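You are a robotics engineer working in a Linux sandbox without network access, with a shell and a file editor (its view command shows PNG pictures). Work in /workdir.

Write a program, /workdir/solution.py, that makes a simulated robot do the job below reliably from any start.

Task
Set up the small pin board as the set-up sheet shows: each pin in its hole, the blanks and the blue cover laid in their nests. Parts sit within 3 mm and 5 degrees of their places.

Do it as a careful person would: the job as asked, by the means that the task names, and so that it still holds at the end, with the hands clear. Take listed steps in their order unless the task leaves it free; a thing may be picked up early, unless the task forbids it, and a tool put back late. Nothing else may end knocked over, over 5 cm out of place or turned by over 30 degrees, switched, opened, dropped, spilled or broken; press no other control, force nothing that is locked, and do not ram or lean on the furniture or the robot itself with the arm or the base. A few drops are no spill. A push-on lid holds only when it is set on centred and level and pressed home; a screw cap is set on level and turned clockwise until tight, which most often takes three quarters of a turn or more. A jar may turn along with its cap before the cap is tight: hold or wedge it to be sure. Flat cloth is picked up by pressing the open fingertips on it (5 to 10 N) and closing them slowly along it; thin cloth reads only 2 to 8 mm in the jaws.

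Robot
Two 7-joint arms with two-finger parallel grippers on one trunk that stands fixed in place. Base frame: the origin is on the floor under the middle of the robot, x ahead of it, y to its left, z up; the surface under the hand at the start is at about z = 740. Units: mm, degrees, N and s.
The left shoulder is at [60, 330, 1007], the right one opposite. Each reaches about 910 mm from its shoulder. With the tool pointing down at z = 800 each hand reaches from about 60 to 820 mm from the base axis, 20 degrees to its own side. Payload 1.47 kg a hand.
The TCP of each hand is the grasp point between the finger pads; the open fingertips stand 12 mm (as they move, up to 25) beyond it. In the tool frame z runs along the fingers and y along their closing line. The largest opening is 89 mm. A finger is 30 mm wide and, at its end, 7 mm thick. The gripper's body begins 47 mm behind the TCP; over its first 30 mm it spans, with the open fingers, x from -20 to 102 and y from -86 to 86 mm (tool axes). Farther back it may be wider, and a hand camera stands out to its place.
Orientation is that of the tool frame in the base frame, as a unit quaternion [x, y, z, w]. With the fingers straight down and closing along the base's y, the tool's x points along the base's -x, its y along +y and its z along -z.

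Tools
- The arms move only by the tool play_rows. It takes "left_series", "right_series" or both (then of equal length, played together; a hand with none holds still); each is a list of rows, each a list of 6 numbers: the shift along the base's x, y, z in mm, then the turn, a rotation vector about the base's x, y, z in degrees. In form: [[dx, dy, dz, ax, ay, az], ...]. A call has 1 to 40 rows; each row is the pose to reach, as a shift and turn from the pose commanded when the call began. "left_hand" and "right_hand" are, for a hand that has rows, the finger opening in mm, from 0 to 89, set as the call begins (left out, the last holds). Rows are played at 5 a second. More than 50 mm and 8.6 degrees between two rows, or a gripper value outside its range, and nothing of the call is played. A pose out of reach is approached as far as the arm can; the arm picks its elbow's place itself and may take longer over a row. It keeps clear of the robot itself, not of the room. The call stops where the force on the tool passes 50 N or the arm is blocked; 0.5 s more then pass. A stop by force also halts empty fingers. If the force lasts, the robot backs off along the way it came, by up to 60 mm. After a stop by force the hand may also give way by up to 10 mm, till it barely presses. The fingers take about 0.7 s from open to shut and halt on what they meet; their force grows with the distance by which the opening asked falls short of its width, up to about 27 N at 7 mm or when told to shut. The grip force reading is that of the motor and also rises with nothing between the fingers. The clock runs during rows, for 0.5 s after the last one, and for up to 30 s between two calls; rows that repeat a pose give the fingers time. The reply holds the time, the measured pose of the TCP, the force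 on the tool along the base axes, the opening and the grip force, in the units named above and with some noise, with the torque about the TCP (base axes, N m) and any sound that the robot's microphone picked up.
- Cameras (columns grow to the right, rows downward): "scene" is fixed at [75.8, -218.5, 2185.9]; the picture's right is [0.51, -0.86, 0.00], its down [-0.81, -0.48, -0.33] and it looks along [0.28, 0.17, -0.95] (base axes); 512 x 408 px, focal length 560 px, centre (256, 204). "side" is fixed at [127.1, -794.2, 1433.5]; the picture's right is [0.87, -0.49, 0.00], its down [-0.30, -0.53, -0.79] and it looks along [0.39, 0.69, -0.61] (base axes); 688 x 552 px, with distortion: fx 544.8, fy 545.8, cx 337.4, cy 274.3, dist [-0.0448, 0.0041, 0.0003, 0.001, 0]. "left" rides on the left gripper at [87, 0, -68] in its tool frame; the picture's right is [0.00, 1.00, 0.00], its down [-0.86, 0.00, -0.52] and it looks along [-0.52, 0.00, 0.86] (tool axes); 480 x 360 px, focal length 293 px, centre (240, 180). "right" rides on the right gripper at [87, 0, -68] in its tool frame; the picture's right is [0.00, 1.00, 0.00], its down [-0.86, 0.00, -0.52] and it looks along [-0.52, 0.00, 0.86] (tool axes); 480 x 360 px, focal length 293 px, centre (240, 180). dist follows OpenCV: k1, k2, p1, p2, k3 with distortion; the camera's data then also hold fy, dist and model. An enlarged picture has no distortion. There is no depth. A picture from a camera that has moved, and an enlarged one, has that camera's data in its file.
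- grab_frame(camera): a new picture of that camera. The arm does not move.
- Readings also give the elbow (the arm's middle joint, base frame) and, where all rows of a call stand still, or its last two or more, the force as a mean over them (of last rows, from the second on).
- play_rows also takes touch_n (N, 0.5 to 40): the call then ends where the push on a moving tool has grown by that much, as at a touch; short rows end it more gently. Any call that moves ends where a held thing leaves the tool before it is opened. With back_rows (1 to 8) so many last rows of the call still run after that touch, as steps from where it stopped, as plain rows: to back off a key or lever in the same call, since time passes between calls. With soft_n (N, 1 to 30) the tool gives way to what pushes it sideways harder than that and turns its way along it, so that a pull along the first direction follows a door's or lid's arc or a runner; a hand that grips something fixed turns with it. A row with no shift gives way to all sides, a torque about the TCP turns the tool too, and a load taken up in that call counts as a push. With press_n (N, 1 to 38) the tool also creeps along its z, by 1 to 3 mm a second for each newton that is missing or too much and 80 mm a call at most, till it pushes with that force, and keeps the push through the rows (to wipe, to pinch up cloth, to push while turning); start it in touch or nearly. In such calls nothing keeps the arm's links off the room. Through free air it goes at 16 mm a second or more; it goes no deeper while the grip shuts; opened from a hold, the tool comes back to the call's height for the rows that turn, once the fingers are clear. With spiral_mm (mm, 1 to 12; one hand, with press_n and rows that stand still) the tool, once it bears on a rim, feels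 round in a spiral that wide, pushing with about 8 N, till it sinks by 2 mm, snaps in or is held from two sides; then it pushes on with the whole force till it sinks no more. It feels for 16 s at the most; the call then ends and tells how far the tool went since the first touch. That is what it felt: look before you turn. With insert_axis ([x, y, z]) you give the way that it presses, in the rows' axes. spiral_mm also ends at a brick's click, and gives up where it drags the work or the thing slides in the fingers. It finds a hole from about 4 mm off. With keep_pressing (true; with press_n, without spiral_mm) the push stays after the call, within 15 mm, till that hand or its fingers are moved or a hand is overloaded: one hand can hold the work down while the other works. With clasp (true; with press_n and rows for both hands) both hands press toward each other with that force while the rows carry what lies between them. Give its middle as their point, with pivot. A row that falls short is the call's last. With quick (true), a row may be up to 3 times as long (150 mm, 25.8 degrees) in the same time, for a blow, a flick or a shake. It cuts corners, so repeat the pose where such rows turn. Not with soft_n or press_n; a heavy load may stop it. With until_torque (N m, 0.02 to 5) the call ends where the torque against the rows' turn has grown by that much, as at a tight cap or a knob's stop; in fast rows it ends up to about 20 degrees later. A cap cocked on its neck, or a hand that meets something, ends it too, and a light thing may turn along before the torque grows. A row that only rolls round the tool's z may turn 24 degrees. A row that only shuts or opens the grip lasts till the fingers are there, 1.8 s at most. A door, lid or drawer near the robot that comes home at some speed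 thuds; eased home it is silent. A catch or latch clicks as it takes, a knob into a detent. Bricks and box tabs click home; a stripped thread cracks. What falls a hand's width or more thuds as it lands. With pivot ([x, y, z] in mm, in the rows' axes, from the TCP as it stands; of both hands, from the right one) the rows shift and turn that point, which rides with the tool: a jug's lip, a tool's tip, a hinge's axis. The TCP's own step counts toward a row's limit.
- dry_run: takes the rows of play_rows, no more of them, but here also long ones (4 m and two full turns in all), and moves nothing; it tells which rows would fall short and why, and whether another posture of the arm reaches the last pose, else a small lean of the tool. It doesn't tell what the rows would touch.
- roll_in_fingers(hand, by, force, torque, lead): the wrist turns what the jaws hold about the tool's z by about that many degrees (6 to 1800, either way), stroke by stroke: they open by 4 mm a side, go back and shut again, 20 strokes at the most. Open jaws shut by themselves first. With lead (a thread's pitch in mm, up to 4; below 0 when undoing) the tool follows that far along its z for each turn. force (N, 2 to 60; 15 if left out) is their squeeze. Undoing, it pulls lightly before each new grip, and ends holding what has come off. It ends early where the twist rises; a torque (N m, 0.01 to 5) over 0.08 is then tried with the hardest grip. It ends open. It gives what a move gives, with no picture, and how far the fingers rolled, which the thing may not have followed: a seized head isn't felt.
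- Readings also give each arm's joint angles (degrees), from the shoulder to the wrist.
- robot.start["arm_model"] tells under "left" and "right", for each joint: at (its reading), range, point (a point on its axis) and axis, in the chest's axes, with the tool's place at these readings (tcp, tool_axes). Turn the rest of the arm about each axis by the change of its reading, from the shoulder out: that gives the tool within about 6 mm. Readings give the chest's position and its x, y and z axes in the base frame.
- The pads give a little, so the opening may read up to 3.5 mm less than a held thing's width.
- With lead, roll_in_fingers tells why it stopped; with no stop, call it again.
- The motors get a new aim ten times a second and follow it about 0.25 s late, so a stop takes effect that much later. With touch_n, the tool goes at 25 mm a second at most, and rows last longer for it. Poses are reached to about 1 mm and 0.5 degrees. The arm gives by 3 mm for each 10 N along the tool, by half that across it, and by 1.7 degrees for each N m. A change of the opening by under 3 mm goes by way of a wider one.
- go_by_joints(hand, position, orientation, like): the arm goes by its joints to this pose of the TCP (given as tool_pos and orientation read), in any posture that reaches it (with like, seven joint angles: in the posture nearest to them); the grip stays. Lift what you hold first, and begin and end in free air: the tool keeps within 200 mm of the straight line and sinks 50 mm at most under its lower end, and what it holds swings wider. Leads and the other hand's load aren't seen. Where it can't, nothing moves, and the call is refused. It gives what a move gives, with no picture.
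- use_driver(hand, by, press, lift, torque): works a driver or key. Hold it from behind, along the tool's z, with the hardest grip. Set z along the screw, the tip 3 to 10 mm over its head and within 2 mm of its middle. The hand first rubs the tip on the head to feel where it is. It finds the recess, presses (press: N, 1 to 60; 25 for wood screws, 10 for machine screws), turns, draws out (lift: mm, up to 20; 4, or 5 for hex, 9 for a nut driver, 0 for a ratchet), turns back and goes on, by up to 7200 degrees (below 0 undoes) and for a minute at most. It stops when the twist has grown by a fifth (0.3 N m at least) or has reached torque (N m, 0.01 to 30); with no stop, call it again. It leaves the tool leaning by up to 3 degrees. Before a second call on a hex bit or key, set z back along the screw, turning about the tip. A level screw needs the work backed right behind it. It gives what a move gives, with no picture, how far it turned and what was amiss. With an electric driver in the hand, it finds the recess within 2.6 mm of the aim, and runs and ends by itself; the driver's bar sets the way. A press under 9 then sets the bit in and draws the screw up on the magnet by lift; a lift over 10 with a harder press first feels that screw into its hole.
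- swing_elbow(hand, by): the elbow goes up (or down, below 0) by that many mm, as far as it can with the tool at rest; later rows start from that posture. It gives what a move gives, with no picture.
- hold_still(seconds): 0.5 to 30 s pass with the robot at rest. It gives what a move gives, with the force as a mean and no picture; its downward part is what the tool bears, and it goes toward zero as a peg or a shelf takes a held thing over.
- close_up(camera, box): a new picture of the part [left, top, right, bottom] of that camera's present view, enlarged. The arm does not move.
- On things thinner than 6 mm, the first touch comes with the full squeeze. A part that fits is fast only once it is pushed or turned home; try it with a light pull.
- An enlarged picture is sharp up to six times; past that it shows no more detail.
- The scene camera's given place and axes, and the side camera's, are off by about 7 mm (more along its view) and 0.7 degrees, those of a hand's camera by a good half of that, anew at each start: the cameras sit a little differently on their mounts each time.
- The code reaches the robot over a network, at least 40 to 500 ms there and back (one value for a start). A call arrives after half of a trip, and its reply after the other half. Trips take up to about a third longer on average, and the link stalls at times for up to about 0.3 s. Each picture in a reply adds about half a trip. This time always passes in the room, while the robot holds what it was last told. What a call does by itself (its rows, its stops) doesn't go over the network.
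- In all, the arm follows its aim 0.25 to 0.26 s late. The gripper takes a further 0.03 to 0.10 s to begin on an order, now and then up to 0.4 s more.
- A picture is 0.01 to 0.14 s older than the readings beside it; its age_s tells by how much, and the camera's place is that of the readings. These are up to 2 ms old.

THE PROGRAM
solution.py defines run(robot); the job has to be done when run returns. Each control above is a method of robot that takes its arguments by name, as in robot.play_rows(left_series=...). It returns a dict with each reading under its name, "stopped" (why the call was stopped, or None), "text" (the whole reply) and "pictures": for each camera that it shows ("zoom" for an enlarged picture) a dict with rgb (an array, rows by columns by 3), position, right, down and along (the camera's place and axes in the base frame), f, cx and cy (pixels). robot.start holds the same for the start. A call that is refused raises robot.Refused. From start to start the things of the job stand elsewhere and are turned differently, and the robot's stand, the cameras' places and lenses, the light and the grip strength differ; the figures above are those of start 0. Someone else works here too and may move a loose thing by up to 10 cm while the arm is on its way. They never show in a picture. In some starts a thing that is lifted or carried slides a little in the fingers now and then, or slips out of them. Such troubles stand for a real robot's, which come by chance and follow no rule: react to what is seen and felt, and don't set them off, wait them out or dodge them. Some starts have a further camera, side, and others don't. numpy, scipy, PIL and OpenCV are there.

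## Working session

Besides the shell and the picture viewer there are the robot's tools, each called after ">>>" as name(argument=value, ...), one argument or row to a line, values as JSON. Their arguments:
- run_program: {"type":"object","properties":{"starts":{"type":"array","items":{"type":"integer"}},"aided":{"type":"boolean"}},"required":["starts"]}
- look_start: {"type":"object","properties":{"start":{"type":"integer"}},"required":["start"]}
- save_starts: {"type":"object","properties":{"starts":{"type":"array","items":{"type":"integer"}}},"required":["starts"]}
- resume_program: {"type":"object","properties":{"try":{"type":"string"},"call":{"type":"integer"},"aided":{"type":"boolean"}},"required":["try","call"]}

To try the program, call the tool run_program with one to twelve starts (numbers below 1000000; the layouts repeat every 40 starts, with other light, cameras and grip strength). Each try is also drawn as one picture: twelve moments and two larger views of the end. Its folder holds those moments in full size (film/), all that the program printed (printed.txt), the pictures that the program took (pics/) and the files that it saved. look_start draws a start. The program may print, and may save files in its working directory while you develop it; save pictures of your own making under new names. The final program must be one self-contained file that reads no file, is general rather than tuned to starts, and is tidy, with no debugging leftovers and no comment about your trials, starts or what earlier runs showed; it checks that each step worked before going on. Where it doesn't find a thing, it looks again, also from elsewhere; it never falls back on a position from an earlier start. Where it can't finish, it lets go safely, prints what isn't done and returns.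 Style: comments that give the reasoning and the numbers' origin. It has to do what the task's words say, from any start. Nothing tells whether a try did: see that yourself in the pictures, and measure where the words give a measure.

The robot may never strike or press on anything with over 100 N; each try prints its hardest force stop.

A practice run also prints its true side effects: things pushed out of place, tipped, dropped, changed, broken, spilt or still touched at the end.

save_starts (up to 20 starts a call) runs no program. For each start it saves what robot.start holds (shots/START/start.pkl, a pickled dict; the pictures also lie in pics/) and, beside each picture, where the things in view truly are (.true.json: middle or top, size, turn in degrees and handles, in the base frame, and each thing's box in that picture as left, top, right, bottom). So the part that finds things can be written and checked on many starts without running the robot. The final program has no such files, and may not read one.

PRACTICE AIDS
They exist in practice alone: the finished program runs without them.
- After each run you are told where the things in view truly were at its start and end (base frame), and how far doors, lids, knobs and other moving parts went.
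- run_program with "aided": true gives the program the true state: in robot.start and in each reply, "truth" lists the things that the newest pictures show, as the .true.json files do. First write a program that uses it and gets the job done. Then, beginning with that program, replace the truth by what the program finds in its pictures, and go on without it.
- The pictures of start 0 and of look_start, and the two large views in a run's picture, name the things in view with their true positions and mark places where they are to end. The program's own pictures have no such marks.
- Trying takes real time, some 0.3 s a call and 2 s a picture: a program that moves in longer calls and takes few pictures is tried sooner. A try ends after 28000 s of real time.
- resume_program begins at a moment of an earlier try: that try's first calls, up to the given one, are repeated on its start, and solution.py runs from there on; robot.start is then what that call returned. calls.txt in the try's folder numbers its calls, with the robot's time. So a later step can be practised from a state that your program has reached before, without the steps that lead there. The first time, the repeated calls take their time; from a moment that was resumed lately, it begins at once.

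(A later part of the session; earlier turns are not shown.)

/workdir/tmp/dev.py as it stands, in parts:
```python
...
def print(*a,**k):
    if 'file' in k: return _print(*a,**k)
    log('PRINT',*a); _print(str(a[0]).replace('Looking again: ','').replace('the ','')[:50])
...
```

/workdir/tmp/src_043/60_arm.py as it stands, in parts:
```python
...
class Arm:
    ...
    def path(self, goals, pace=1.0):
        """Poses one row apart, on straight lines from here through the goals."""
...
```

>>> run_program(
  starts=[338,339,340,341,342,343,344,345,346,347,348,349],
)

```text
start 338: the program ran to its end; ended at 1195 s after 624 calls; force stops 0; side effects: none; picture: runs/044_start338/film.png
truly, at the start (base frame, mm): nest pin middle [643.0, 62.0, 771.0], turned 167.0 degrees; nest pin middle [395.0, 16.0, 771.0], turned 28.0 degrees; nest pin middle [398.0, -80.0, 771.0], turned 61.0 degrees; nest pin middle [475.0, 335.0, 771.0], turned 153.0 degrees; nest pin middle [386.0, -38.0, 771.0], turned 23.0 degrees; nest pin middle [364.0, 197.0, 771.0], turned 96.0 degrees; nest pin middle [736.0, 11.0, 771.0], turned -28.0 degrees; nest pin middle [607.0, 76.0, 771.0], turned 101.0 degrees; nest pin middle [603.0, 303.0, 771.0], turned -98.0 degrees; nest pin middle [421.0, 118.0, 778.0], turned -32.0 degrees; nest pin middle [643.0, 265.0, 771.0], turned 75.0 degrees; strip blank middle [409.0, -455.0, 761.0], turned -99.0 degrees; strip blank middle [567.0, -480.0, 761.0], turned -99.0 degrees; notched blank middle [488.0, -467.0, 761.0], turned -99.0 degrees; notched blank middle [646.0, -492.0, 761.0], turned -99.0 degrees; pierced blank middle [711.0, 188.0, 761.0], turned -92.0 degrees
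truly, at the end (base frame, mm): nest pin middle [543.0, -22.0, 778.0], turned 172.0 degrees; nest pin middle [671.0, -278.0, 778.0], turned 31.0 degrees; nest pin middle [639.0, -182.0, 778.0], turned 50.0 degrees; nest pin middle [671.0, -86.0, 778.0], turned 169.0 degrees; nest pin middle [671.0, -214.0, 778.0], turned 8.0 degrees; nest pin middle [511.0, -278.0, 778.0], turned 89.0 degrees; nest pin middle [511.0, 10.0, 778.0], turned -20.0 degrees; nest pin middle [543.0, -86.0, 778.0], turned -92.0 degrees; nest pin middle [639.0, 10.0, 778.0], turned -92.0 degrees; nest pin middle [511.0, -182.0, 778.0], turned -32.0 degrees; nest pin middle [671.0, -22.0, 778.0], turned 85.0 degrees; strip blank middle [639.0, -59.0, 763.0], turned -91.0 degrees; strip blank middle [639.0, -59.0, 761.0], turned -90.0 degrees; notched blank middle [639.0, -243.0, 763.0], turned -90.0 degrees; notched blank middle [639.0, -243.0, 761.0], turned -90.0 degrees; pierced blank middle [512.0, -230.0, 761.0], turned -90.0 degrees
Looking again: the pin slipped out of the fingers
Looking again: the pin is not where it was
Looking again: the blue cover slipped out of the fingers
The board is set up.

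start 339: the program ran to its end; ended at 2528 s after 1489 calls; force stops 0; side effects: none; picture: runs/044_start339/film.png
truly, at the start (base frame, mm): nest pin middle [370.0, 124.0, 771.0], turned 46.0 degrees; nest pin middle [689.0, 268.0, 771.0], turned 108.0 degrees; nest pin middle [528.0, 353.0, 771.0], turned 177.0 degrees; nest pin middle [704.0, 169.0, 771.0], turned -124.0 degrees; nest pin middle [337.0, 84.0, 771.0], turned -157.0 degrees; nest pin middle [479.0, 140.0, 768.0], turned 1.0 degrees; nest pin middle [572.0, 335.0, 771.0], turned -18.0 degrees; nest pin middle [337.0, -84.0, 771.0], turned -178.0 degrees; nest pin middle [344.0, 427.0, 771.0], turned 164.0 degrees; nest pin middle [626.0, 443.0, 771.0], turned 52.0 degrees; nest pin middle [450.0, 403.0, 771.0], turned 123.0 degrees; strip blank middle [382.0, -406.0, 761.0], turned -75.0 degrees; strip blank middle [537.0, -365.0, 761.0], turned -75.0 degrees; notched blank middle [459.0, -386.0, 761.0], turned -75.0 degrees; notched blank middle [614.0, -345.0, 761.0], turned -75.0 degrees; pierced blank middle [627.0, 283.0, 761.0], turned -92.0 degrees
truly, at the end (base frame, mm): nest pin middle [621.0, -178.0, 778.0], turned 46.0 degrees; nest pin middle [621.0, 14.0, 778.0], turned 123.0 degrees; nest pin middle [493.0, 78.0, 778.0], turned 138.0 degrees; nest pin middle [493.0, 14.0, 778.0], turned -145.0 degrees; nest pin middle [621.0, -114.0, 778.0], turned -157.0 degrees; nest pin middle [589.0, 110.0, 778.0], turned 100.0 degrees; nest pin middle [461.0, 110.0, 778.0], turned -24.0 degrees; nest pin middle [589.0, -82.0, 778.0], turned 177.0 degrees; nest pin middle [461.0, -178.0, 778.0], turned 170.0 degrees; nest pin middle [621.0, 78.0, 778.0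], turned 58.0 degrees; nest pin middle [461.0, -82.0, 778.0], turned 28.0 degrees; strip blank middle [579.0, 42.0, 761.0], turned 87.0 degrees; strip blank middle [552.0, -50.0, 762.0], turned 95.0 degrees; notched blank middle [459.0, -386.0, 761.0], turned -75.0 degrees; notched blank middle [614.0, -345.0, 761.0], turned -75.0 degrees; pierced blank middle [627.0, 283.0, 761.0], turned -92.0 degrees
Looking again: the pin slipped out of the fingers
Looking again: the strip blank slipped out of the fingers
Looking again: the strip blank is not where it was
Not done: strip blank, second strip blank, notched blank, second notched blank, pierced blank, blue cover

start 340: the program ran to its end; ended at 1002 s after 544 calls; force stops 0; side effects: none; picture: runs/044_start340/film.png
truly, at the start (base frame, mm): nest pin middle [586.0, 284.0, 771.0], turned -158.0 degrees; nest pin middle [380.0, 282.0, 748.0], turned -8.0 degrees; nest pin middle [311.0, -271.0, 771.0], turned -106.0 degrees; nest pin middle [652.0, -13.0, 771.0], turned 14.0 degrees; nest pin middle [494.0, 76.0, 771.0], turned 117.0 degrees; nest pin middle [363.0, 321.0, 771.0], turned -48.0 degrees; nest pin middle [404.0, 322.0, 771.0], turned -101.0 degrees; nest pin middle [278.0, -206.0, 771.0], turned -123.0 degrees; nest pin middle [288.0, -106.0, 771.0], turned 68.0 degrees; nest pin middle [653.0, 177.0, 771.0], turned 56.0 degrees; nest pin middle [289.0, -49.0, 771.0], turned 177.0 degrees; strip blank middle [358.0, -470.0, 761.0], turned -113.0 degrees; strip blank middle [506.0, -532.0, 761.0], turned -113.0 degrees; notched blank middle [432.0, -501.0, 761.0], turned -113.0 degrees; notched blank middle [580.0, -562.0, 761.0], turned -113.0 degrees; pierced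 blank middle [580.0, 170.0, 761.0], turned -90.0 degrees
truly, at the end (base frame, mm): nest pin middle [571.0, -22.0, 778.0], turned -143.0 degrees; nest pin middle [539.0, 10.0, 778.0], turned -3.0 degrees; nest pin middle [571.0, -214.0, 778.0], turned -112.0 degrees; nest pin middle [443.0, -86.0, 778.0], turned 20.0 degrees; nest pin middle [411.0, -278.0, 778.0], turned 124.0 degrees; nest pin middle [443.0, -22.0, 778.0], turned -63.0 degrees; nest pin middle [411.0, 11.0, 778.0], turned -101.0 degrees; nest pin middle [539.0, -182.0, 778.0], turned -129.0 degrees; nest pin middle [571.0, -278.0, 778.0], turned 61.0 degrees; nest pin middle [571.0, -86.0, 778.0], turned 58.0 degrees; nest pin middle [411.0, -182.0, 778.0], turned 171.0 degrees; strip blank middle [539.0, -59.0, 761.0], turned -91.0 degrees; strip blank middle [539.0, -59.0, 763.0], turned -90.0 degrees; notched blank middle [538.0, -242.0, 761.0], turned -90.0 degrees; notched blank middle [538.0, -242.0, 763.0], turned -91.0 degrees; pierced blank middle [411.0, -230.0, 761.0], turned -90.0 degrees
The board is set up.

start 341: the program ran to its end; ended at 973 s after 525 calls; force stops 0; side effects: none; picture: runs/044_start341/film.png
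truly, at the start (base frame, mm): nest pin middle [275.0, 315.0, 771.0], turned 4.0 degrees; nest pin middle [353.0, 296.0, 771.0], turned -142.0 degrees; nest pin middle [289.0, -152.0, 771.0], turned 92.0 degrees; nest pin middle [308.0, 315.0, 771.0], turned -78.0 degrees; nest pin middle [291.0, 278.0, 771.0], turned -135.0 degrees; nest pin middle [299.0, -28.0, 771.0], turned 81.0 degrees; nest pin middle [338.0, -39.0, 771.0], turned -170.0 degrees; nest pin middle [302.0, 44.0, 771.0], turned -128.0 degrees; nest pin middle [478.0, 201.0, 748.0], turned 87.0 degrees; nest pin middle [311.0, -76.0, 771.0], turned 171.0 degrees; nest pin middle [663.0, -102.0, 771.0], turned 180.0 degrees; strip blank middle [321.0, -464.0, 761.0], turned -110.0 degrees; strip blank middle [471.0, -519.0, 761.0], turned -110.0 degrees; notched blank middle [396.0, -492.0, 761.0], turned -110.0 degrees; notched blank middle [546.0, -547.0, 761.0], turned -110.0 degrees; pierced blank middle [585.0, 118.0, 761.0], turned -114.0 degrees
truly, at the end (base frame, mm): nest pin middle [411.0, 11.0, 778.0], turned 10.0 degrees; nest pin middle [571.0, -22.0, 778.0], turned -136.0 degrees; nest pin middle [539.0, -182.0, 778.0], turned 86.0 degrees; nest pin middle [571.0, -86.0, 778.0], turned -84.0 degrees; nest pin middle [443.0, -22.0, 778.0], turned -141.0 degrees; nest pin middle [571.0, -278.0, 778.0], turned 87.0 degrees; nest pin middle [411.0, -182.0, 778.0], turned -164.0 degrees; nest pin middle [411.0, -278.0, 778.0], turned -137.0 degrees; nest pin middle [539.0, 10.0, 778.0], turned 84.0 degrees; nest pin middle [571.0, -214.0, 778.0], turned 166.0 degrees; nest pin middle [443.0, -86.0, 778.0], turned 179.0 degrees; strip blank middle [539.0, -58.0, 761.0], turned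 -90.0 degrees; strip blank middle [539.0, -59.0, 763.0], turned -91.0 degrees; notched blank middle [539.0, -243.0, 761.0], turned -90.0 degrees; notched blank middle [539.0, -243.0, 763.0], turned -90.0 degrees; pierced blank middle [412.0, -230.0, 761.0], turned 90.0 degrees
The board is set up.

start 342: the program ran to its end; ended at 850 s after 486 calls; force stops 0; side effects: none; picture: runs/044_start342/film.png
truly, at the start (base frame, mm): nest pin middle [313.0, 249.0, 771.0], turned 167.0 degrees; nest pin middle [349.0, -3.0, 771.0], turned 94.0 degrees; nest pin middle [531.0, 355.0, 771.0], turned 77.0 degrees; nest pin middle [367.0, -110.0, 771.0], turned -28.0 degrees; nest pin middle [410.0, 150.0, 771.0], turned 60.0 degrees; nest pin middle [350.0, 30.0, 771.0], turned -75.0 degrees; nest pin middle [629.0, 423.0, 771.0], turned -152.0 degrees; nest pin middle [598.0, 173.0, 771.0], turned 29.0 degrees; nest pin middle [349.0, 72.0, 771.0], turned 77.0 degrees; nest pin middle [413.0, 425.0, 771.0], turned -152.0 degrees; nest pin middle [382.0, -42.0, 771.0], turned -137.0 degrees; strip blank middle [377.0, -333.0, 761.0], turned -96.0 degrees; strip blank middle [536.0, -350.0, 761.0], turned -96.0 degrees; notched blank middle [457.0, -342.0, 761.0], turned -96.0 degrees; notched blank middle [616.0, -359.0, 761.0], turned -96.0 degrees; pierced blank middle [646.0, 289.0, 761.0], turned -91.0 degrees
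truly, at the end (base frame, mm): nest pin middle [493.0, 78.0, 778.0], turned 168.0 degrees; nest pin middle [621.0, -178.0, 778.0], turned 86.0 degrees; nest pin middle [621.0, 14.0, 778.0], turned 79.0 degrees; nest pin middle [589.0, -82.0, 778.0], turned -34.0 degrees; nest pin middle [493.0, 14.0, 778.0], turned 59.0 degrees; nest pin middle [461.0, -82.0, 778.0], turned -82.0 degrees; nest pin middle [589.0, 110.0, 778.0], turned -152.0 degrees; nest pin middle [461.0, 111.0, 778.0], turned 12.0 degrees; nest pin middle [461.0, -178.0, 778.0], turned 71.0 degrees; nest pin middle [621.0, 78.0, 778.0], turned -148.0 degrees; nest pin middle [621.0, -114.0, 778.0], turned -131.0 degrees; strip blank middle [589.0, 41.0, 763.0], turned -90.0 degrees; strip blank middle [589.0, 41.0, 761.0], turned -91.0 degrees; notched blank middle [589.0, -143.0, 763.0], turned -90.0 degrees; notched blank middle [589.0, -142.0, 761.0], turned -91.0 degrees; pierced blank middle [461.0, -130.0, 761.0], turned -90.0 degrees
The board is set up.

start 343: the program ran to its end; ended at 1118 s after 543 calls; force stops 0; side effects: none; picture: runs/044_start343/film.png
truly, at the start (base frame, mm): nest pin middle [478.0, 491.0, 771.0], turned -57.0 degrees; nest pin middle [547.0, 294.0, 771.0], turned -60.0 degrees; nest pin middle [437.0, 449.0, 771.0], turned 114.0 degrees; nest pin middle [337.0, 40.0, 771.0], turned 94.0 degrees; nest pin middle [535.0, 251.0, 771.0], turned 70.0 degrees; nest pin middle [528.0, 322.0, 748.0], turned -90.0 degrees; nest pin middle [390.0, 172.0, 771.0], turned -7.0 degrees; nest pin middle [621.0, 96.0, 778.0], turned 127.0 degrees; nest pin middle [346.0, 120.0, 771.0], turned -145.0 degrees; nest pin middle [342.0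, 165.0, 771.0], turned -11.0 degrees; nest pin middle [693.0, 170.0, 771.0], turned 22.0 degrees; strip blank middle [405.0, -408.0, 761.0], turned -60.0 degrees; strip blank middle [545.0, -329.0, 761.0], turned -60.0 degrees; notched blank middle [475.0, -368.0, 761.0], turned -60.0 degrees; notched blank middle [614.0, -289.0, 761.0], turned -60.0 degrees; pierced blank middle [665.0, 299.0, 761.0], turned -83.0 degrees
truly, at the end (base frame, mm): nest pin middle [621.0, 64.0, 778.0], turned -63.0 degrees; nest pin middle [493.0, 64.0, 778.0], turned -75.0 degrees; nest pin middle [461.0, 161.0, 778.0], turned 116.0 degrees; nest pin middle [589.0, -32.0, 778.0], turned 88.0 degrees; nest pin middle [461.0, -128.0, 778.0], turned 71.0 degrees; nest pin middle [589.0, 160.0, 778.0], turned -4.0 degrees; nest pin middle [461.0, -32.0, 778.0], turned -27.0 degrees; nest pin middle [621.0, 128.0, 778.0], turned 91.0 degrees; nest pin middle [621.0, -64.0, 778.0], turned -121.0 degrees; nest pin middle [621.0, -128.0, 778.0], turned -17.0 degrees; nest pin middle [493.0, 128.0, 778.0], turned -33.0 degrees; strip blank middle [588.0, 92.0, 763.0], turned 90.0 degrees; strip blank middle [588.0, 91.0, 761.0], turned 90.0 degrees; notched blank middle [588.0, -92.0, 763.0], turned -90.0 degrees; notched blank middle [588.0, -92.0, 761.0], turned -90.0 degrees; pierced blank middle [462.0, -80.0, 761.0], turned -90.0 degrees
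The board is set up.

start 344: the program ran to its end; ended at 1351 s after 659 calls; force stops 0; side effects: none; picture: runs/044_start344/film.png
truly, at the start (base frame, mm): nest pin middle [351.0, -31.0, 771.0], turned -28.0 degrees; nest pin middle [537.0, 260.0, 771.0], turned -86.0 degrees; nest pin middle [657.0, 25.0, 771.0], turned 67.0 degrees; nest pin middle [475.0, 336.0, 771.0], turned -60.0 degrees; nest pin middle [492.0, 250.0, 771.0], turned 3.0 degrees; nest pin middle [436.0, 22.0, 767.0], turned -7.0 degrees; nest pin middle [339.0, -304.0, 771.0], turned 3.0 degrees; nest pin middle [345.0, -194.0, 771.0], turned -70.0 degrees; nest pin middle [320.0, 149.0, 771.0], turned -132.0 degrees; nest pin middle [514.0, 22.0, 748.0], turned 24.0 degrees; nest pin middle [558.0, 42.0, 748.0], turned -91.0 degrees; strip blank middle [340.0, -460.0, 761.0], turned -93.0 degrees; strip blank middle [499.0, -470.0, 761.0], turned -93.0 degrees; notched blank middle [419.0, -465.0, 761.0], turned -93.0 degrees; notched blank middle [579.0, -474.0, 761.0], turned -93.0 degrees; pierced blank middle [646.0, 140.0, 761.0], turned -81.0 degrees
truly, at the end (base frame, mm): nest pin middle [621.0, -328.0, 778.0], turned -34.0 degrees; nest pin middle [621.0, -136.0, 778.0], turned -94.0 degrees; nest pin middle [493.0, -72.0, 778.0], turned 58.0 degrees; nest pin middle [621.0, -72.0, 778.0], turned -53.0 degrees; nest pin middle [461.0, -39.0, 778.0], turned -33.0 degrees; nest pin middle [589.0, -40.0, 778.0], turned -79.0 degrees; nest pin middle [589.0, -232.0, 778.0], turned -4.0 degrees; nest pin middle [621.0, -264.0, 778.0], turned -63.0 degrees; nest pin middle [493.0, -136.0, 778.0], turned -131.0 degrees; nest pin middle [461.0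, -328.0, 778.0], turned -125.0 degrees; nest pin middle [461.0, -232.0, 778.0], turned -56.0 degrees; strip blank middle [588.0, -108.0, 763.0], turned -90.0 degrees; strip blank middle [588.0, -108.0, 761.0], turned -90.0 degrees; notched blank middle [589.0, -292.0, 763.0], turned -90.0 degrees; notched blank middle [588.0, -292.0, 761.0], turned -90.0 degrees; pierced blank middle [462.0, -280.0, 761.0], turned -90.0 degrees
The board is set up.

start 345: the program ran to its end; ended at 1302 s after 642 calls; force stops 0; side effects: none; picture: runs/044_start345/film.png
truly, at the start (base frame, mm): nest pin middle [551.0, 175.0, 771.0], turned -111.0 degrees; nest pin middle [493.0, 312.0, 771.0], turned 80.0 degrees; nest pin middle [637.0, 268.0, 771.0], turned 137.0 degrees; nest pin middle [302.0, -194.0, 771.0], turned 87.0 degrees; nest pin middle [494.0, 399.0, 771.0], turned 126.0 degrees; nest pin middle [293.0, -47.0, 771.0], turned 47.0 degrees; nest pin middle [327.0, 429.0, 771.0], turned -23.0 degrees; nest pin middle [517.0, 464.0, 771.0], turned 109.0 degrees; nest pin middle [508.0, 229.0, 771.0], turned -9.0 degrees; nest pin middle [282.0, 186.0, 771.0], turned 127.0 degrees; nest pin middle [475.0, -50.0, 778.0], turned 179.0 degrees; strip blank middle [367.0, -416.0, 761.0], turned -82.0 degrees; strip blank middle [525.0, -393.0, 761.0], turned -82.0 degrees; notched blank middle [446.0, -404.0, 761.0], turned -82.0 degrees; notched blank middle [604.0, -381.0, 761.0], turned -82.0 degrees; pierced blank middle [580.0, 270.0, 761.0], turned -90.0 degrees
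truly, at the end (base frame, mm): nest pin middle [411.0, -178.0, 778.0], turned -148.0 degrees; nest pin middle [443.0, 78.0, 778.0], turned 55.0 degrees; nest pin middle [571.0, 78.0, 778.0], turned 71.0 degrees; nest pin middle [539.0, -82.0, 778.0], turned 94.0 degrees; nest pin middle [571.0, 14.0, 778.0], turned 102.0 degrees; nest pin middle [571.0, -114.0, 778.0], turned 41.0 degrees; nest pin middle [411.0, 110.0, 778.0], turned -54.0 degrees; nest pin middle [539.0, 110.0, 778.0], turned 103.0 degrees; nest pin middle [443.0, 14.0, 778.0], turned -2.0 degrees; nest pin middle [411.0, -82.0, 778.0], turned 126.0 degrees; nest pin middle [571.0, -178.0, 778.0], turned 176.0 degrees; strip blank middle [539.0, 41.0, 763.0], turned -90.0 degrees; strip blank middle [538.0, 42.0, 761.0], turned 91.0 degrees; notched blank middle [539.0, -143.0, 763.0], turned -90.0 degrees; notched blank middle [538.0, -143.0, 761.0], turned -90.0 degrees; pierced blank middle [411.0, -130.0, 761.0], turned -90.0 degrees
Looking again: the pin slipped out of the fingers
Looking again: the pin in A2 does not look right
The board is set up.

start 346: the program ran to its end; ended at 1179 s after 535 calls; force stops 0; side effects: none; picture: runs/044_start346/film.png
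truly, at the start (base frame, mm): nest pin middle [425.0, -40.0, 778.0], turned -118.0 degrees; nest pin middle [403.0, 24.0, 748.0], turned 4.0 degrees; nest pin middle [275.0, -184.0, 771.0], turned 0.0 degrees; nest pin middle [249.0, -99.0, 771.0], turned -129.0 degrees; nest pin middle [260.0, -40.0, 771.0], turned -18.0 degrees; nest pin middle [308.0, 260.0, 771.0], turned -48.0 degrees; nest pin middle [591.0, 166.0, 771.0], turned -56.0 degrees; nest pin middle [603.0, -61.0, 771.0], turned 1.0 degrees; nest pin middle [596.0, -8.0, 771.0], turned -145.0 degrees; nest pin middle [498.0, 261.0, 771.0], turned 175.0 degrees; nest pin middle [562.0, 238.0, 771.0], turned 83.0 degrees; strip blank middle [293.0, -513.0, 761.0], turned -103.0 degrees; strip blank middle [449.0, -548.0, 761.0], turned -103.0 degrees; notched blank middle [371.0, -531.0, 761.0], turned -103.0 degrees; notched blank middle [527.0, -566.0, 761.0], turned -103.0 degrees; pierced blank middle [526.0, 96.0, 761.0], turned -88.0 degrees
truly, at the end (base frame, mm): nest pin middle [361.0, -232.0, 778.0], turned -118.0 degrees; nest pin middle [361.0, -328.0, 778.0], turned 154.0 degrees; nest pin middle [489.0, -232.0, 778.0], turned -5.0 degrees; nest pin middle [521.0, -264.0, 778.0], turned -135.0 degrees; nest pin middle [521.0, -328.0, 778.0], turned -24.0 degrees; nest pin middle [361.0, -40.0, 778.0], turned -56.0 degrees; nest pin middle [521.0, -136.0, 778.0], turned -56.0 degrees; nest pin middle [393.0, -136.0, 778.0], turned -5.0 degrees; nest pin middle [393.0, -72.0, 778.0], turned -140.0 degrees; nest pin middle [521.0, -72.0, 778.0], turned 169.0 degrees; nest pin middle [489.0, -40.0, 778.0], turned 90.0 degrees; strip blank middle [489.0, -109.0, 763.0], turned -90.0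 degrees; strip blank middle [488.0, -109.0, 761.0], turned 90.0 degrees; notched blank middle [488.0, -293.0, 761.0], turned -89.0 degrees; notched blank middle [489.0, -293.0, 763.0], turned -90.0 degrees; pierced blank middle [362.0, -281.0, 761.0], turned -90.0 degrees
The board is set up.

start 347: the program ran to its end; ended at 900 s after 508 calls; force stops 0; side effects: none; picture: runs/044_start347/film.png
truly, at the start (base frame, mm): nest pin middle [476.0, 437.0, 771.0], turned 1.0 degrees; nest pin middle [744.0, 223.0, 771.0], turned 125.0 degrees; nest pin middle [588.0, 110.0, 771.0], turned -174.0 degrees; nest pin middle [763.0, 10.0, 771.0], turned 94.0 degrees; nest pin middle [361.0, 253.0, 771.0], turned 64.0 degrees; nest pin middle [715.0, 319.0, 771.0], turned 69.0 degrees; nest pin middle [411.0, 17.0, 771.0], turned -150.0 degrees; nest pin middle [753.0, 88.0, 771.0], turned -155.0 degrees; nest pin middle [599.0, 381.0, 771.0], turned -164.0 degrees; nest pin middle [418.0, 88.0, 771.0], turned 168.0 degrees; nest pin middle [455.0, 388.0, 771.0], turned -170.0 degrees; strip blank middle [480.0, -449.0, 761.0], turned -84.0 degrees; strip blank middle [639.0, -431.0, 761.0], turned -84.0 degrees; notched blank middle [560.0, -440.0, 761.0], turned -84.0 degrees; notched blank middle [719.0, -423.0, 761.0], turned -84.0 degrees; pierced blank middle [680.0, 220.0, 761.0], turned -90.0 degrees
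truly, at the end (base frame, mm): nest pin middle [511.0, 60.0, 778.0], turned -11.0 degrees; nest pin middle [671.0, -36.0, 778.0], turned 121.0 degrees; nest pin middle [511.0, -132.0, 778.0], turned -174.0 degrees; nest pin middle [511.0, -228.0, 778.0], turned 101.0 degrees; nest pin middle [671.0, -228.0, 778.0], turned 57.0 degrees; nest pin middle [639.0, 60.0, 778.0], turned 75.0 degrees; nest pin middle [639.0, -132.0, 778.0], turned -143.0 degrees; nest pin middle [543.0, -36.0, 778.0], turned -155.0 degrees; nest pin middle [671.0, 28.0, 778.0], turned -165.0 degrees; nest pin middle [671.0, -164.0, 778.0], turned 166.0 degrees; nest pin middle [543.0, 28.0, 778.0], turned 160.0 degrees; strip blank middle [639.0, -8.0, 763.0], turned -90.0 degrees; strip blank middle [639.0, -8.0, 761.0], turned 90.0 degrees; notched blank middle [639.0, -192.0, 763.0], turned -90.0 degrees; notched blank middle [639.0, -192.0, 761.0], turned -90.0 degrees; pierced blank middle [511.0, -180.0, 761.0], turned -90.0 degrees
The board is set up.

start 348: the program ran to its end; ended at 919 s after 487 calls; force stops 0; side effects: none; picture: runs/044_start348/film.png
truly, at the start (base frame, mm): nest pin middle [253.0, 296.0, 771.0], turned -113.0 degrees; nest pin middle [327.0, 306.0, 771.0], turned 163.0 degrees; nest pin middle [451.0, 83.0, 771.0], turned -165.0 degrees; nest pin middle [273.0, 47.0, 771.0], turned 15.0 degrees; nest pin middle [457.0, 164.0, 771.0], turned 57.0 degrees; nest pin middle [593.0, 158.0, 771.0], turned -118.0 degrees; nest pin middle [266.0, -64.0, 771.0], turned 119.0 degrees; nest pin middle [282.0, -128.0, 771.0], turned 150.0 degrees; nest pin middle [406.0, 132.0, 771.0], turned 70.0 degrees; nest pin middle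 [580.0, 70.0, 771.0], turned -63.0 degrees; nest pin middle [591.0, 2.0, 771.0], turned -30.0 degrees; strip blank middle [252.0, -463.0, 761.0], turned -99.0 degrees; strip blank middle [410.0, -487.0, 761.0], turned -99.0 degrees; notched blank middle [331.0, -475.0, 761.0], turned -99.0 degrees; notched blank middle [489.0, -499.0, 761.0], turned -99.0 degrees; pierced blank middle [530.0, 170.0, 761.0], turned -90.0 degrees
truly, at the end (base frame, mm): nest pin middle [361.0, 11.0, 778.0], turned -115.0 degrees; nest pin middle [521.0, -22.0, 778.0], turned 157.0 degrees; nest pin middle [361.0, -182.0, 778.0], turned -170.0 degrees; nest pin middle [521.0, -278.0, 778.0], turned 20.0 degrees; nest pin middle [393.0, -22.0, 778.0], turned 63.0 degrees; nest pin middle [489.0, 10.0, 778.0], turned -106.0 degrees; nest pin middle [521.0, -214.0, 778.0], turned 113.0 degrees; nest pin middle [489.0, -182.0, 778.0], turned 157.0 degrees; nest pin middle [361.0, -278.0, 778.0], turned 70.0 degrees; nest pin middle [521.0, -86.0, 778.0], turned -58.0 degrees; nest pin middle [393.0, -86.0, 778.0], turned -35.0 degrees; strip blank middle [489.0, -59.0, 763.0], turned -90.0 degrees; strip blank middle [489.0, -59.0, 761.0], turned -90.0 degrees; notched blank middle [489.0, -242.0, 763.0], turned -90.0 degrees; notched blank middle [489.0, -243.0, 761.0], turned -90.0 degrees; pierced blank middle [362.0, -230.0, 761.0], turned -90.0 degrees
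The board is set up.

start 349: the program ran to its end; ended at 985 s after 501 calls; force stops 0; side effects: none; picture: runs/044_start349/film.png
truly, at the start (base frame, mm): nest pin middle [476.0, 451.0, 771.0], turned 146.0 degrees; nest pin middle [311.0, 121.0, 771.0], turned -171.0 degrees; nest pin middle [489.0, 241.0, 771.0], turned -121.0 degrees; nest pin middle [418.0, 516.0, 771.0], turned -143.0 degrees; nest pin middle [480.0, 491.0, 771.0], turned -13.0 degrees; nest pin middle [349.0, 469.0, 771.0], turned 90.0 degrees; nest pin middle [637.0, 104.0, 771.0], turned 141.0 degrees; nest pin middle [595.0, 225.0, 771.0], turned 3.0 degrees; nest pin middle [284.0, 410.0, 771.0], turned -111.0 degrees; nest pin middle [277.0, 356.0, 771.0], turned -178.0 degrees; nest pin middle [297.0, 167.0, 771.0], turned -62.0 degrees; strip blank middle [346.0, -255.0, 761.0], turned -99.0 degrees; strip blank middle [504.0, -282.0, 761.0], turned -99.0 degrees; notched blank middle [425.0, -268.0, 761.0], turned -99.0 degrees; notched blank middle [583.0, -295.0, 761.0], turned -99.0 degrees; pierced blank middle [575.0, 318.0, 761.0], turned -96.0 degrees
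truly, at the end (base frame, mm): nest pin middle [571.0, 64.0, 778.0], turned 130.0 degrees; nest pin middle [539.0, -32.0, 778.0], turned -177.0 degrees; nest pin middle [571.0, -128.0, 778.0], turned -121.0 degrees; nest pin middle [539.0, 160.0, 778.0], turned -149.0 degrees; nest pin middle [571.0, 127.0, 778.0], turned -34.0 degrees; nest pin middle [411.0, 161.0, 778.0], turned 101.0 degrees; nest pin middle [411.0, -128.0, 778.0], turned 112.0 degrees; nest pin middle [443.0, 64.0, 778.0], turned 3.0 degrees; nest pin middle [443.0, 128.0, 778.0], turned -117.0 degrees; nest pin middle [411.0, -32.0, 778.0], turned -167.0 degrees; nest pin middle [571.0, -64.0, 778.0], turned -67.0 degrees; strip blank middle [538.0, 92.0, 763.0], turned -90.0 degrees; strip blank middle [539.0, 91.0, 761.0], turned -91.0 degrees; notched blank middle [538.0, -93.0, 763.0], turned -89.0 degrees; notched blank middle [539.0, -92.0, 761.0], turned -90.0 degrees; pierced blank middle [411.0, -80.0, 761.0], turned -90.0 degrees
The board is set up.
```

```bash
cd /workdir; python3 tmp/cov2.py 044; ls runs/044_start339/pics/*.png | wc -l; head -3 runs/044_start339/calls.txt | cut -c1-200; python3 - <<'EOF'
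import glob,os,cv2,numpy as np
fs=sorted(glob.glob('/workdir/runs/044_start339/pics/*.png'),key=lambda f:int(os.path.basename(f).split('_')[0]))
print(' '.join(os.path.basename(f)[:-4] for f in fs))
z=[f for f in fs if 'zoom' in f][-66:]
sel=z[:18]+z[-6:]
ims=[]
for f in sel:
    im=cv2.resize(cv2.imread(f),(256,192)); cv2.putText(im,os.path.basename(f)[:-4],(3,14),0,.45,(0,255,255),1); ims.append(im)
while len(ims)%6: ims.append(0*ims[0])
cv2.imwrite('/workdir/tmp/b339.png',np.vstack([np.hstack(ims[i:i+6]) for i in range(0,len(ims),6)]))
EOF
```

```text
338 [ 575. -150.] [-0.3  0.5  0. ] 0.4 0.71
340 [ 475. -150.] [0.  0.8 0. ] -0.2 0.73
341 [ 475. -150.] [0.2 0.3 0. ] -0.0 0.69
342 [525. -50.] [0.5 0.6 0. ] -0.1 0.74
343 [525.  -0.] [0.3 0.3 0. ] -0.2 0.73
344 [ 525. -200.] [0.3 0.5 0. ] 0.3 0.72
345 [475. -50.] [-0.1  0.2  0. ] -0.4 0.72
346 [ 425. -200.] [-0.4  0.5  0. ] -0.0 0.73
347 [ 575. -100.] [0.2 0.4 0. ] -0.2 0.71
348 [ 425. -150.] [0.3 0.4 0. ] 0.4 0.74
349 [475.  -0.] [-0.7  0.6  0. ] -0.0 0.76
227
1 1.2 s play_rows
2 2.4 s play_rows
3 3.7 s play_rows
000_scene 000_left 000_right 000_side 018_right 020_right 023_right 025_right 027_right 030_right 032_right 035_right 037_right 040_right 043_right 045_right 052_left 055_left 057_left 059_left 062_left 064_left 067_left 069_left 072_left 074_left 077_left 081_zoom 094_zoom 110_zoom 113_zoom 127_zoom 136_zoom 139_zoom 151_zoom 161_zoom 168_zoom 180_zoom 195_zoom 198_zoom 210_zoom 218_zoom 221_zoom 236_zoom 245_zoom 252_zoom 263_zoom 277_zoom 281_zoom 295_right 298_right 300_right 302_right 304_right 306_right 308_right 310_right 315_left 317_left 320_left 322_left 324_left 326_left 328_left 330_left 337_zoom 350_zoom 362_zoom 369_zoom 381_zoom 391_zoom 394_zoom 405_zoom 419_zoom 422_zoom 434_zoom 446_zoom 450_zoom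 463_zoom 472_zoom 478_zoom 496_right 498_right 500_right 502_right 504_right 506_right 508_right 510_right 516_left 518_left 520_left 522_left 524_left 526_left 528_left 530_left 536_zoom 551_zoom 555_zoom 562_zoom 569_zoom 581_zoom 587_zoom 601_zoom 608_right 610_right 612_right 614_right 616_right 618_right 620_right 622_right 627_left 629_left 631_left 633_left 635_left 638_left 640_left 642_left 648_zoom 659_zoom 662_zoom 679_zoom 685_zoom 699_zoom 705_zoom 720_zoom 723_zoom 737_zoom 740_zoom 752_zoom 758_zoom 769_zoom 772_zoom 787_zoom 793_zoom 804_zoom 807_zoom 824_zoom 827_zoom 837_zoom 840_zoom 854_zoom 857_zoom 872_zoom 875_zoom 886_zoom 889_zoom 907_zoom 910_zoom 920_zoom 923_zoom 939_zoom 942_zoom 953_zoom 956_zoom 968_zoom 971_zoom 982_zoom 988_zoom 1006_zoom 1012_zoom 1030_zoom 1033_zoom 1045_zoom 1051_zoom 1061_zoom 1067_zoom 1079_zoom 1082_zoom 1094_zoom 1097_zoom 1113_zoom 1116_zoom 1127_zoom 1130_zoom 1148_zoom 1151_zoom 1163_zoom 1166_zoom 1180_zoom 1183_zoom 1196_zoom 1199_zoom 1210_zoom 1213_zoom 1232_zoom 1235_zoom 1249_zoom 1252_zoom 1262_zoom 1265_zoom 1276_zoom 1279_zoom 1290_zoom 1293_zoom 1305_zoom 1311_zoom 1329_zoom 1332_zoom 1350_zoom 1356_zoom 1368_zoom 1371_zoom 1388_zoom 1391_zoom 1402_zoom 1405_zoom 1421_zoom 1424_zoom 1441_zoom 1444_zoom 1457_zoom 1460_zoom 1471_zoom 1474_zoom 1487_zoom 1490_zoom 1504_zoom 1507_zoom 1525_zoom 1528_zoom 1540_zoom 1543_zoom 1553_zoom
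```

View /workdir/runs/044_start339/film.png

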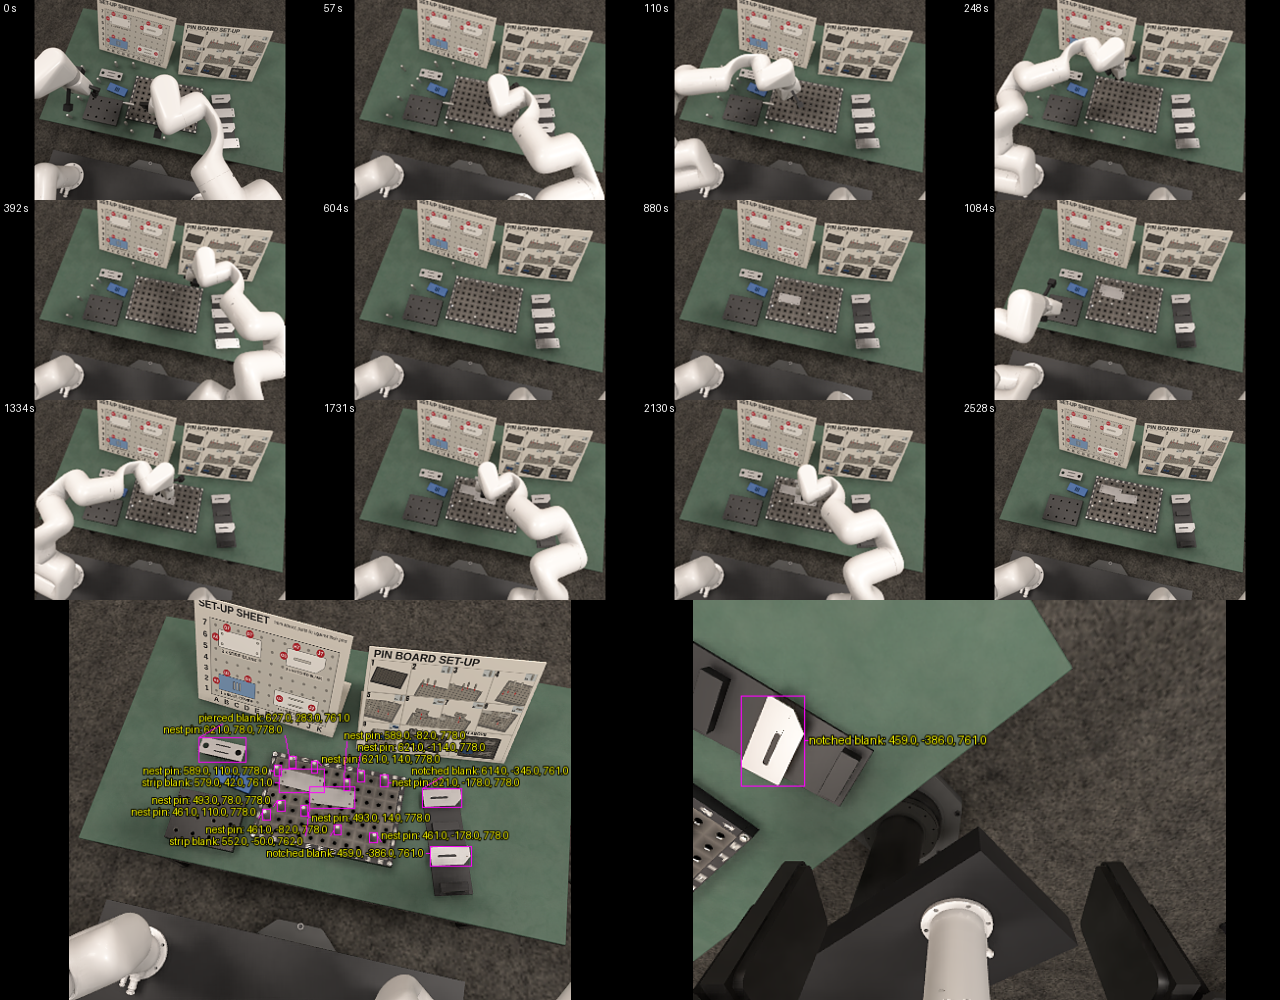

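```bash
cd /workdir && python3 - <<'EOF'
import glob,os,cv2,numpy as np
n=[536,551,555,562,569,581,587,601,648,659,662,679,699,720,752,824,907,982,1079,1180,1276,1388,1487,1553]
ims=[]
for k in n:
    im=cv2.resize(cv2.imread(f'/workdir/runs/044_start339/pics/{k}_zoom.png'),(256,192)); cv2.putText(im,str(k),(3,14),0,.5,(0,255,255),1); ims.append(im)
cv2.imwrite('/workdir/tmp/b339.png',np.vstack([np.hstack(ims[i:i+6]) for i in range(0,len(ims),6)]))
EOF
cmp solution.py runs/044_start349/solution.py && cmp solution.py runs/043_start326/solution.py && echo same
grep -c "slipped" runs/04[34]_start*/printed.txt | grep -v ":0"; cat runs/04[34]_start*/printed.txt | sort | uniq -c
```

```text
same
runs/043_start326/printed.txt:1
runs/043_start329/printed.txt:2
runs/043_start332/printed.txt:1
runs/043_start334/printed.txt:1
runs/044_start338/printed.txt:2
runs/044_start339/printed.txt:2
runs/044_start345/printed.txt:1
      2 Looking again: the blue cover slipped out of the fingers
      1 Looking again: the notched blank has slid too far to be set down
      1 Looking again: the pierced blank slipped out of the fingers
      1 Looking again: the pin in A2 does not look right
      1 Looking again: the pin in J2 did not go home
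      1 Looking again: the pin is not where it was
      6 Looking again: the pin slipped out of the fingers
      1 Looking again: the strip blank is not where it was
      1 Looking again: the strip blank slipped out of the fingers
      1 Not done: strip blank, second strip blank, notched blank, second notched blank, pierced blank, blue cover
     23 The board is set up.
```

View /workdir/tmp/b339.png

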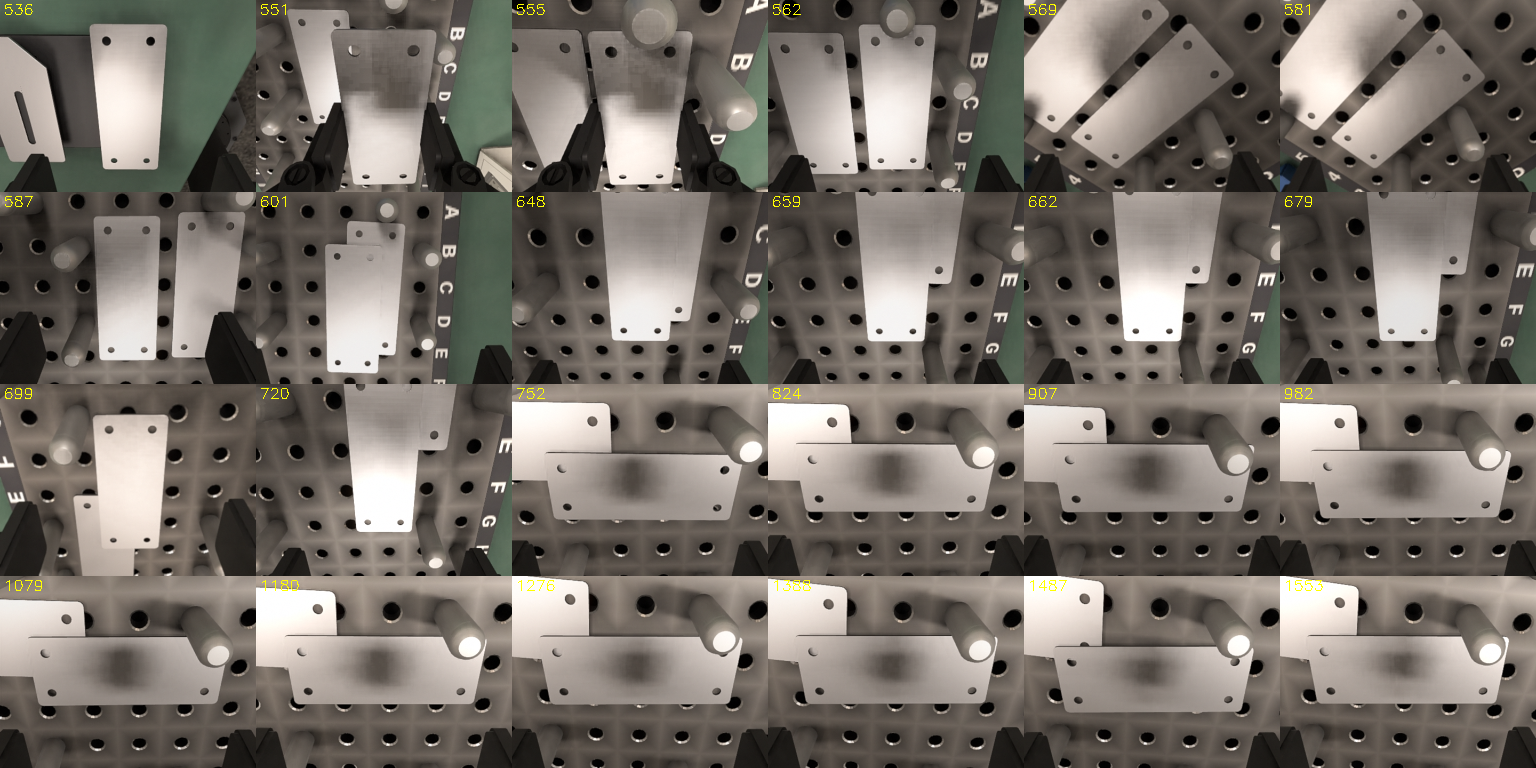

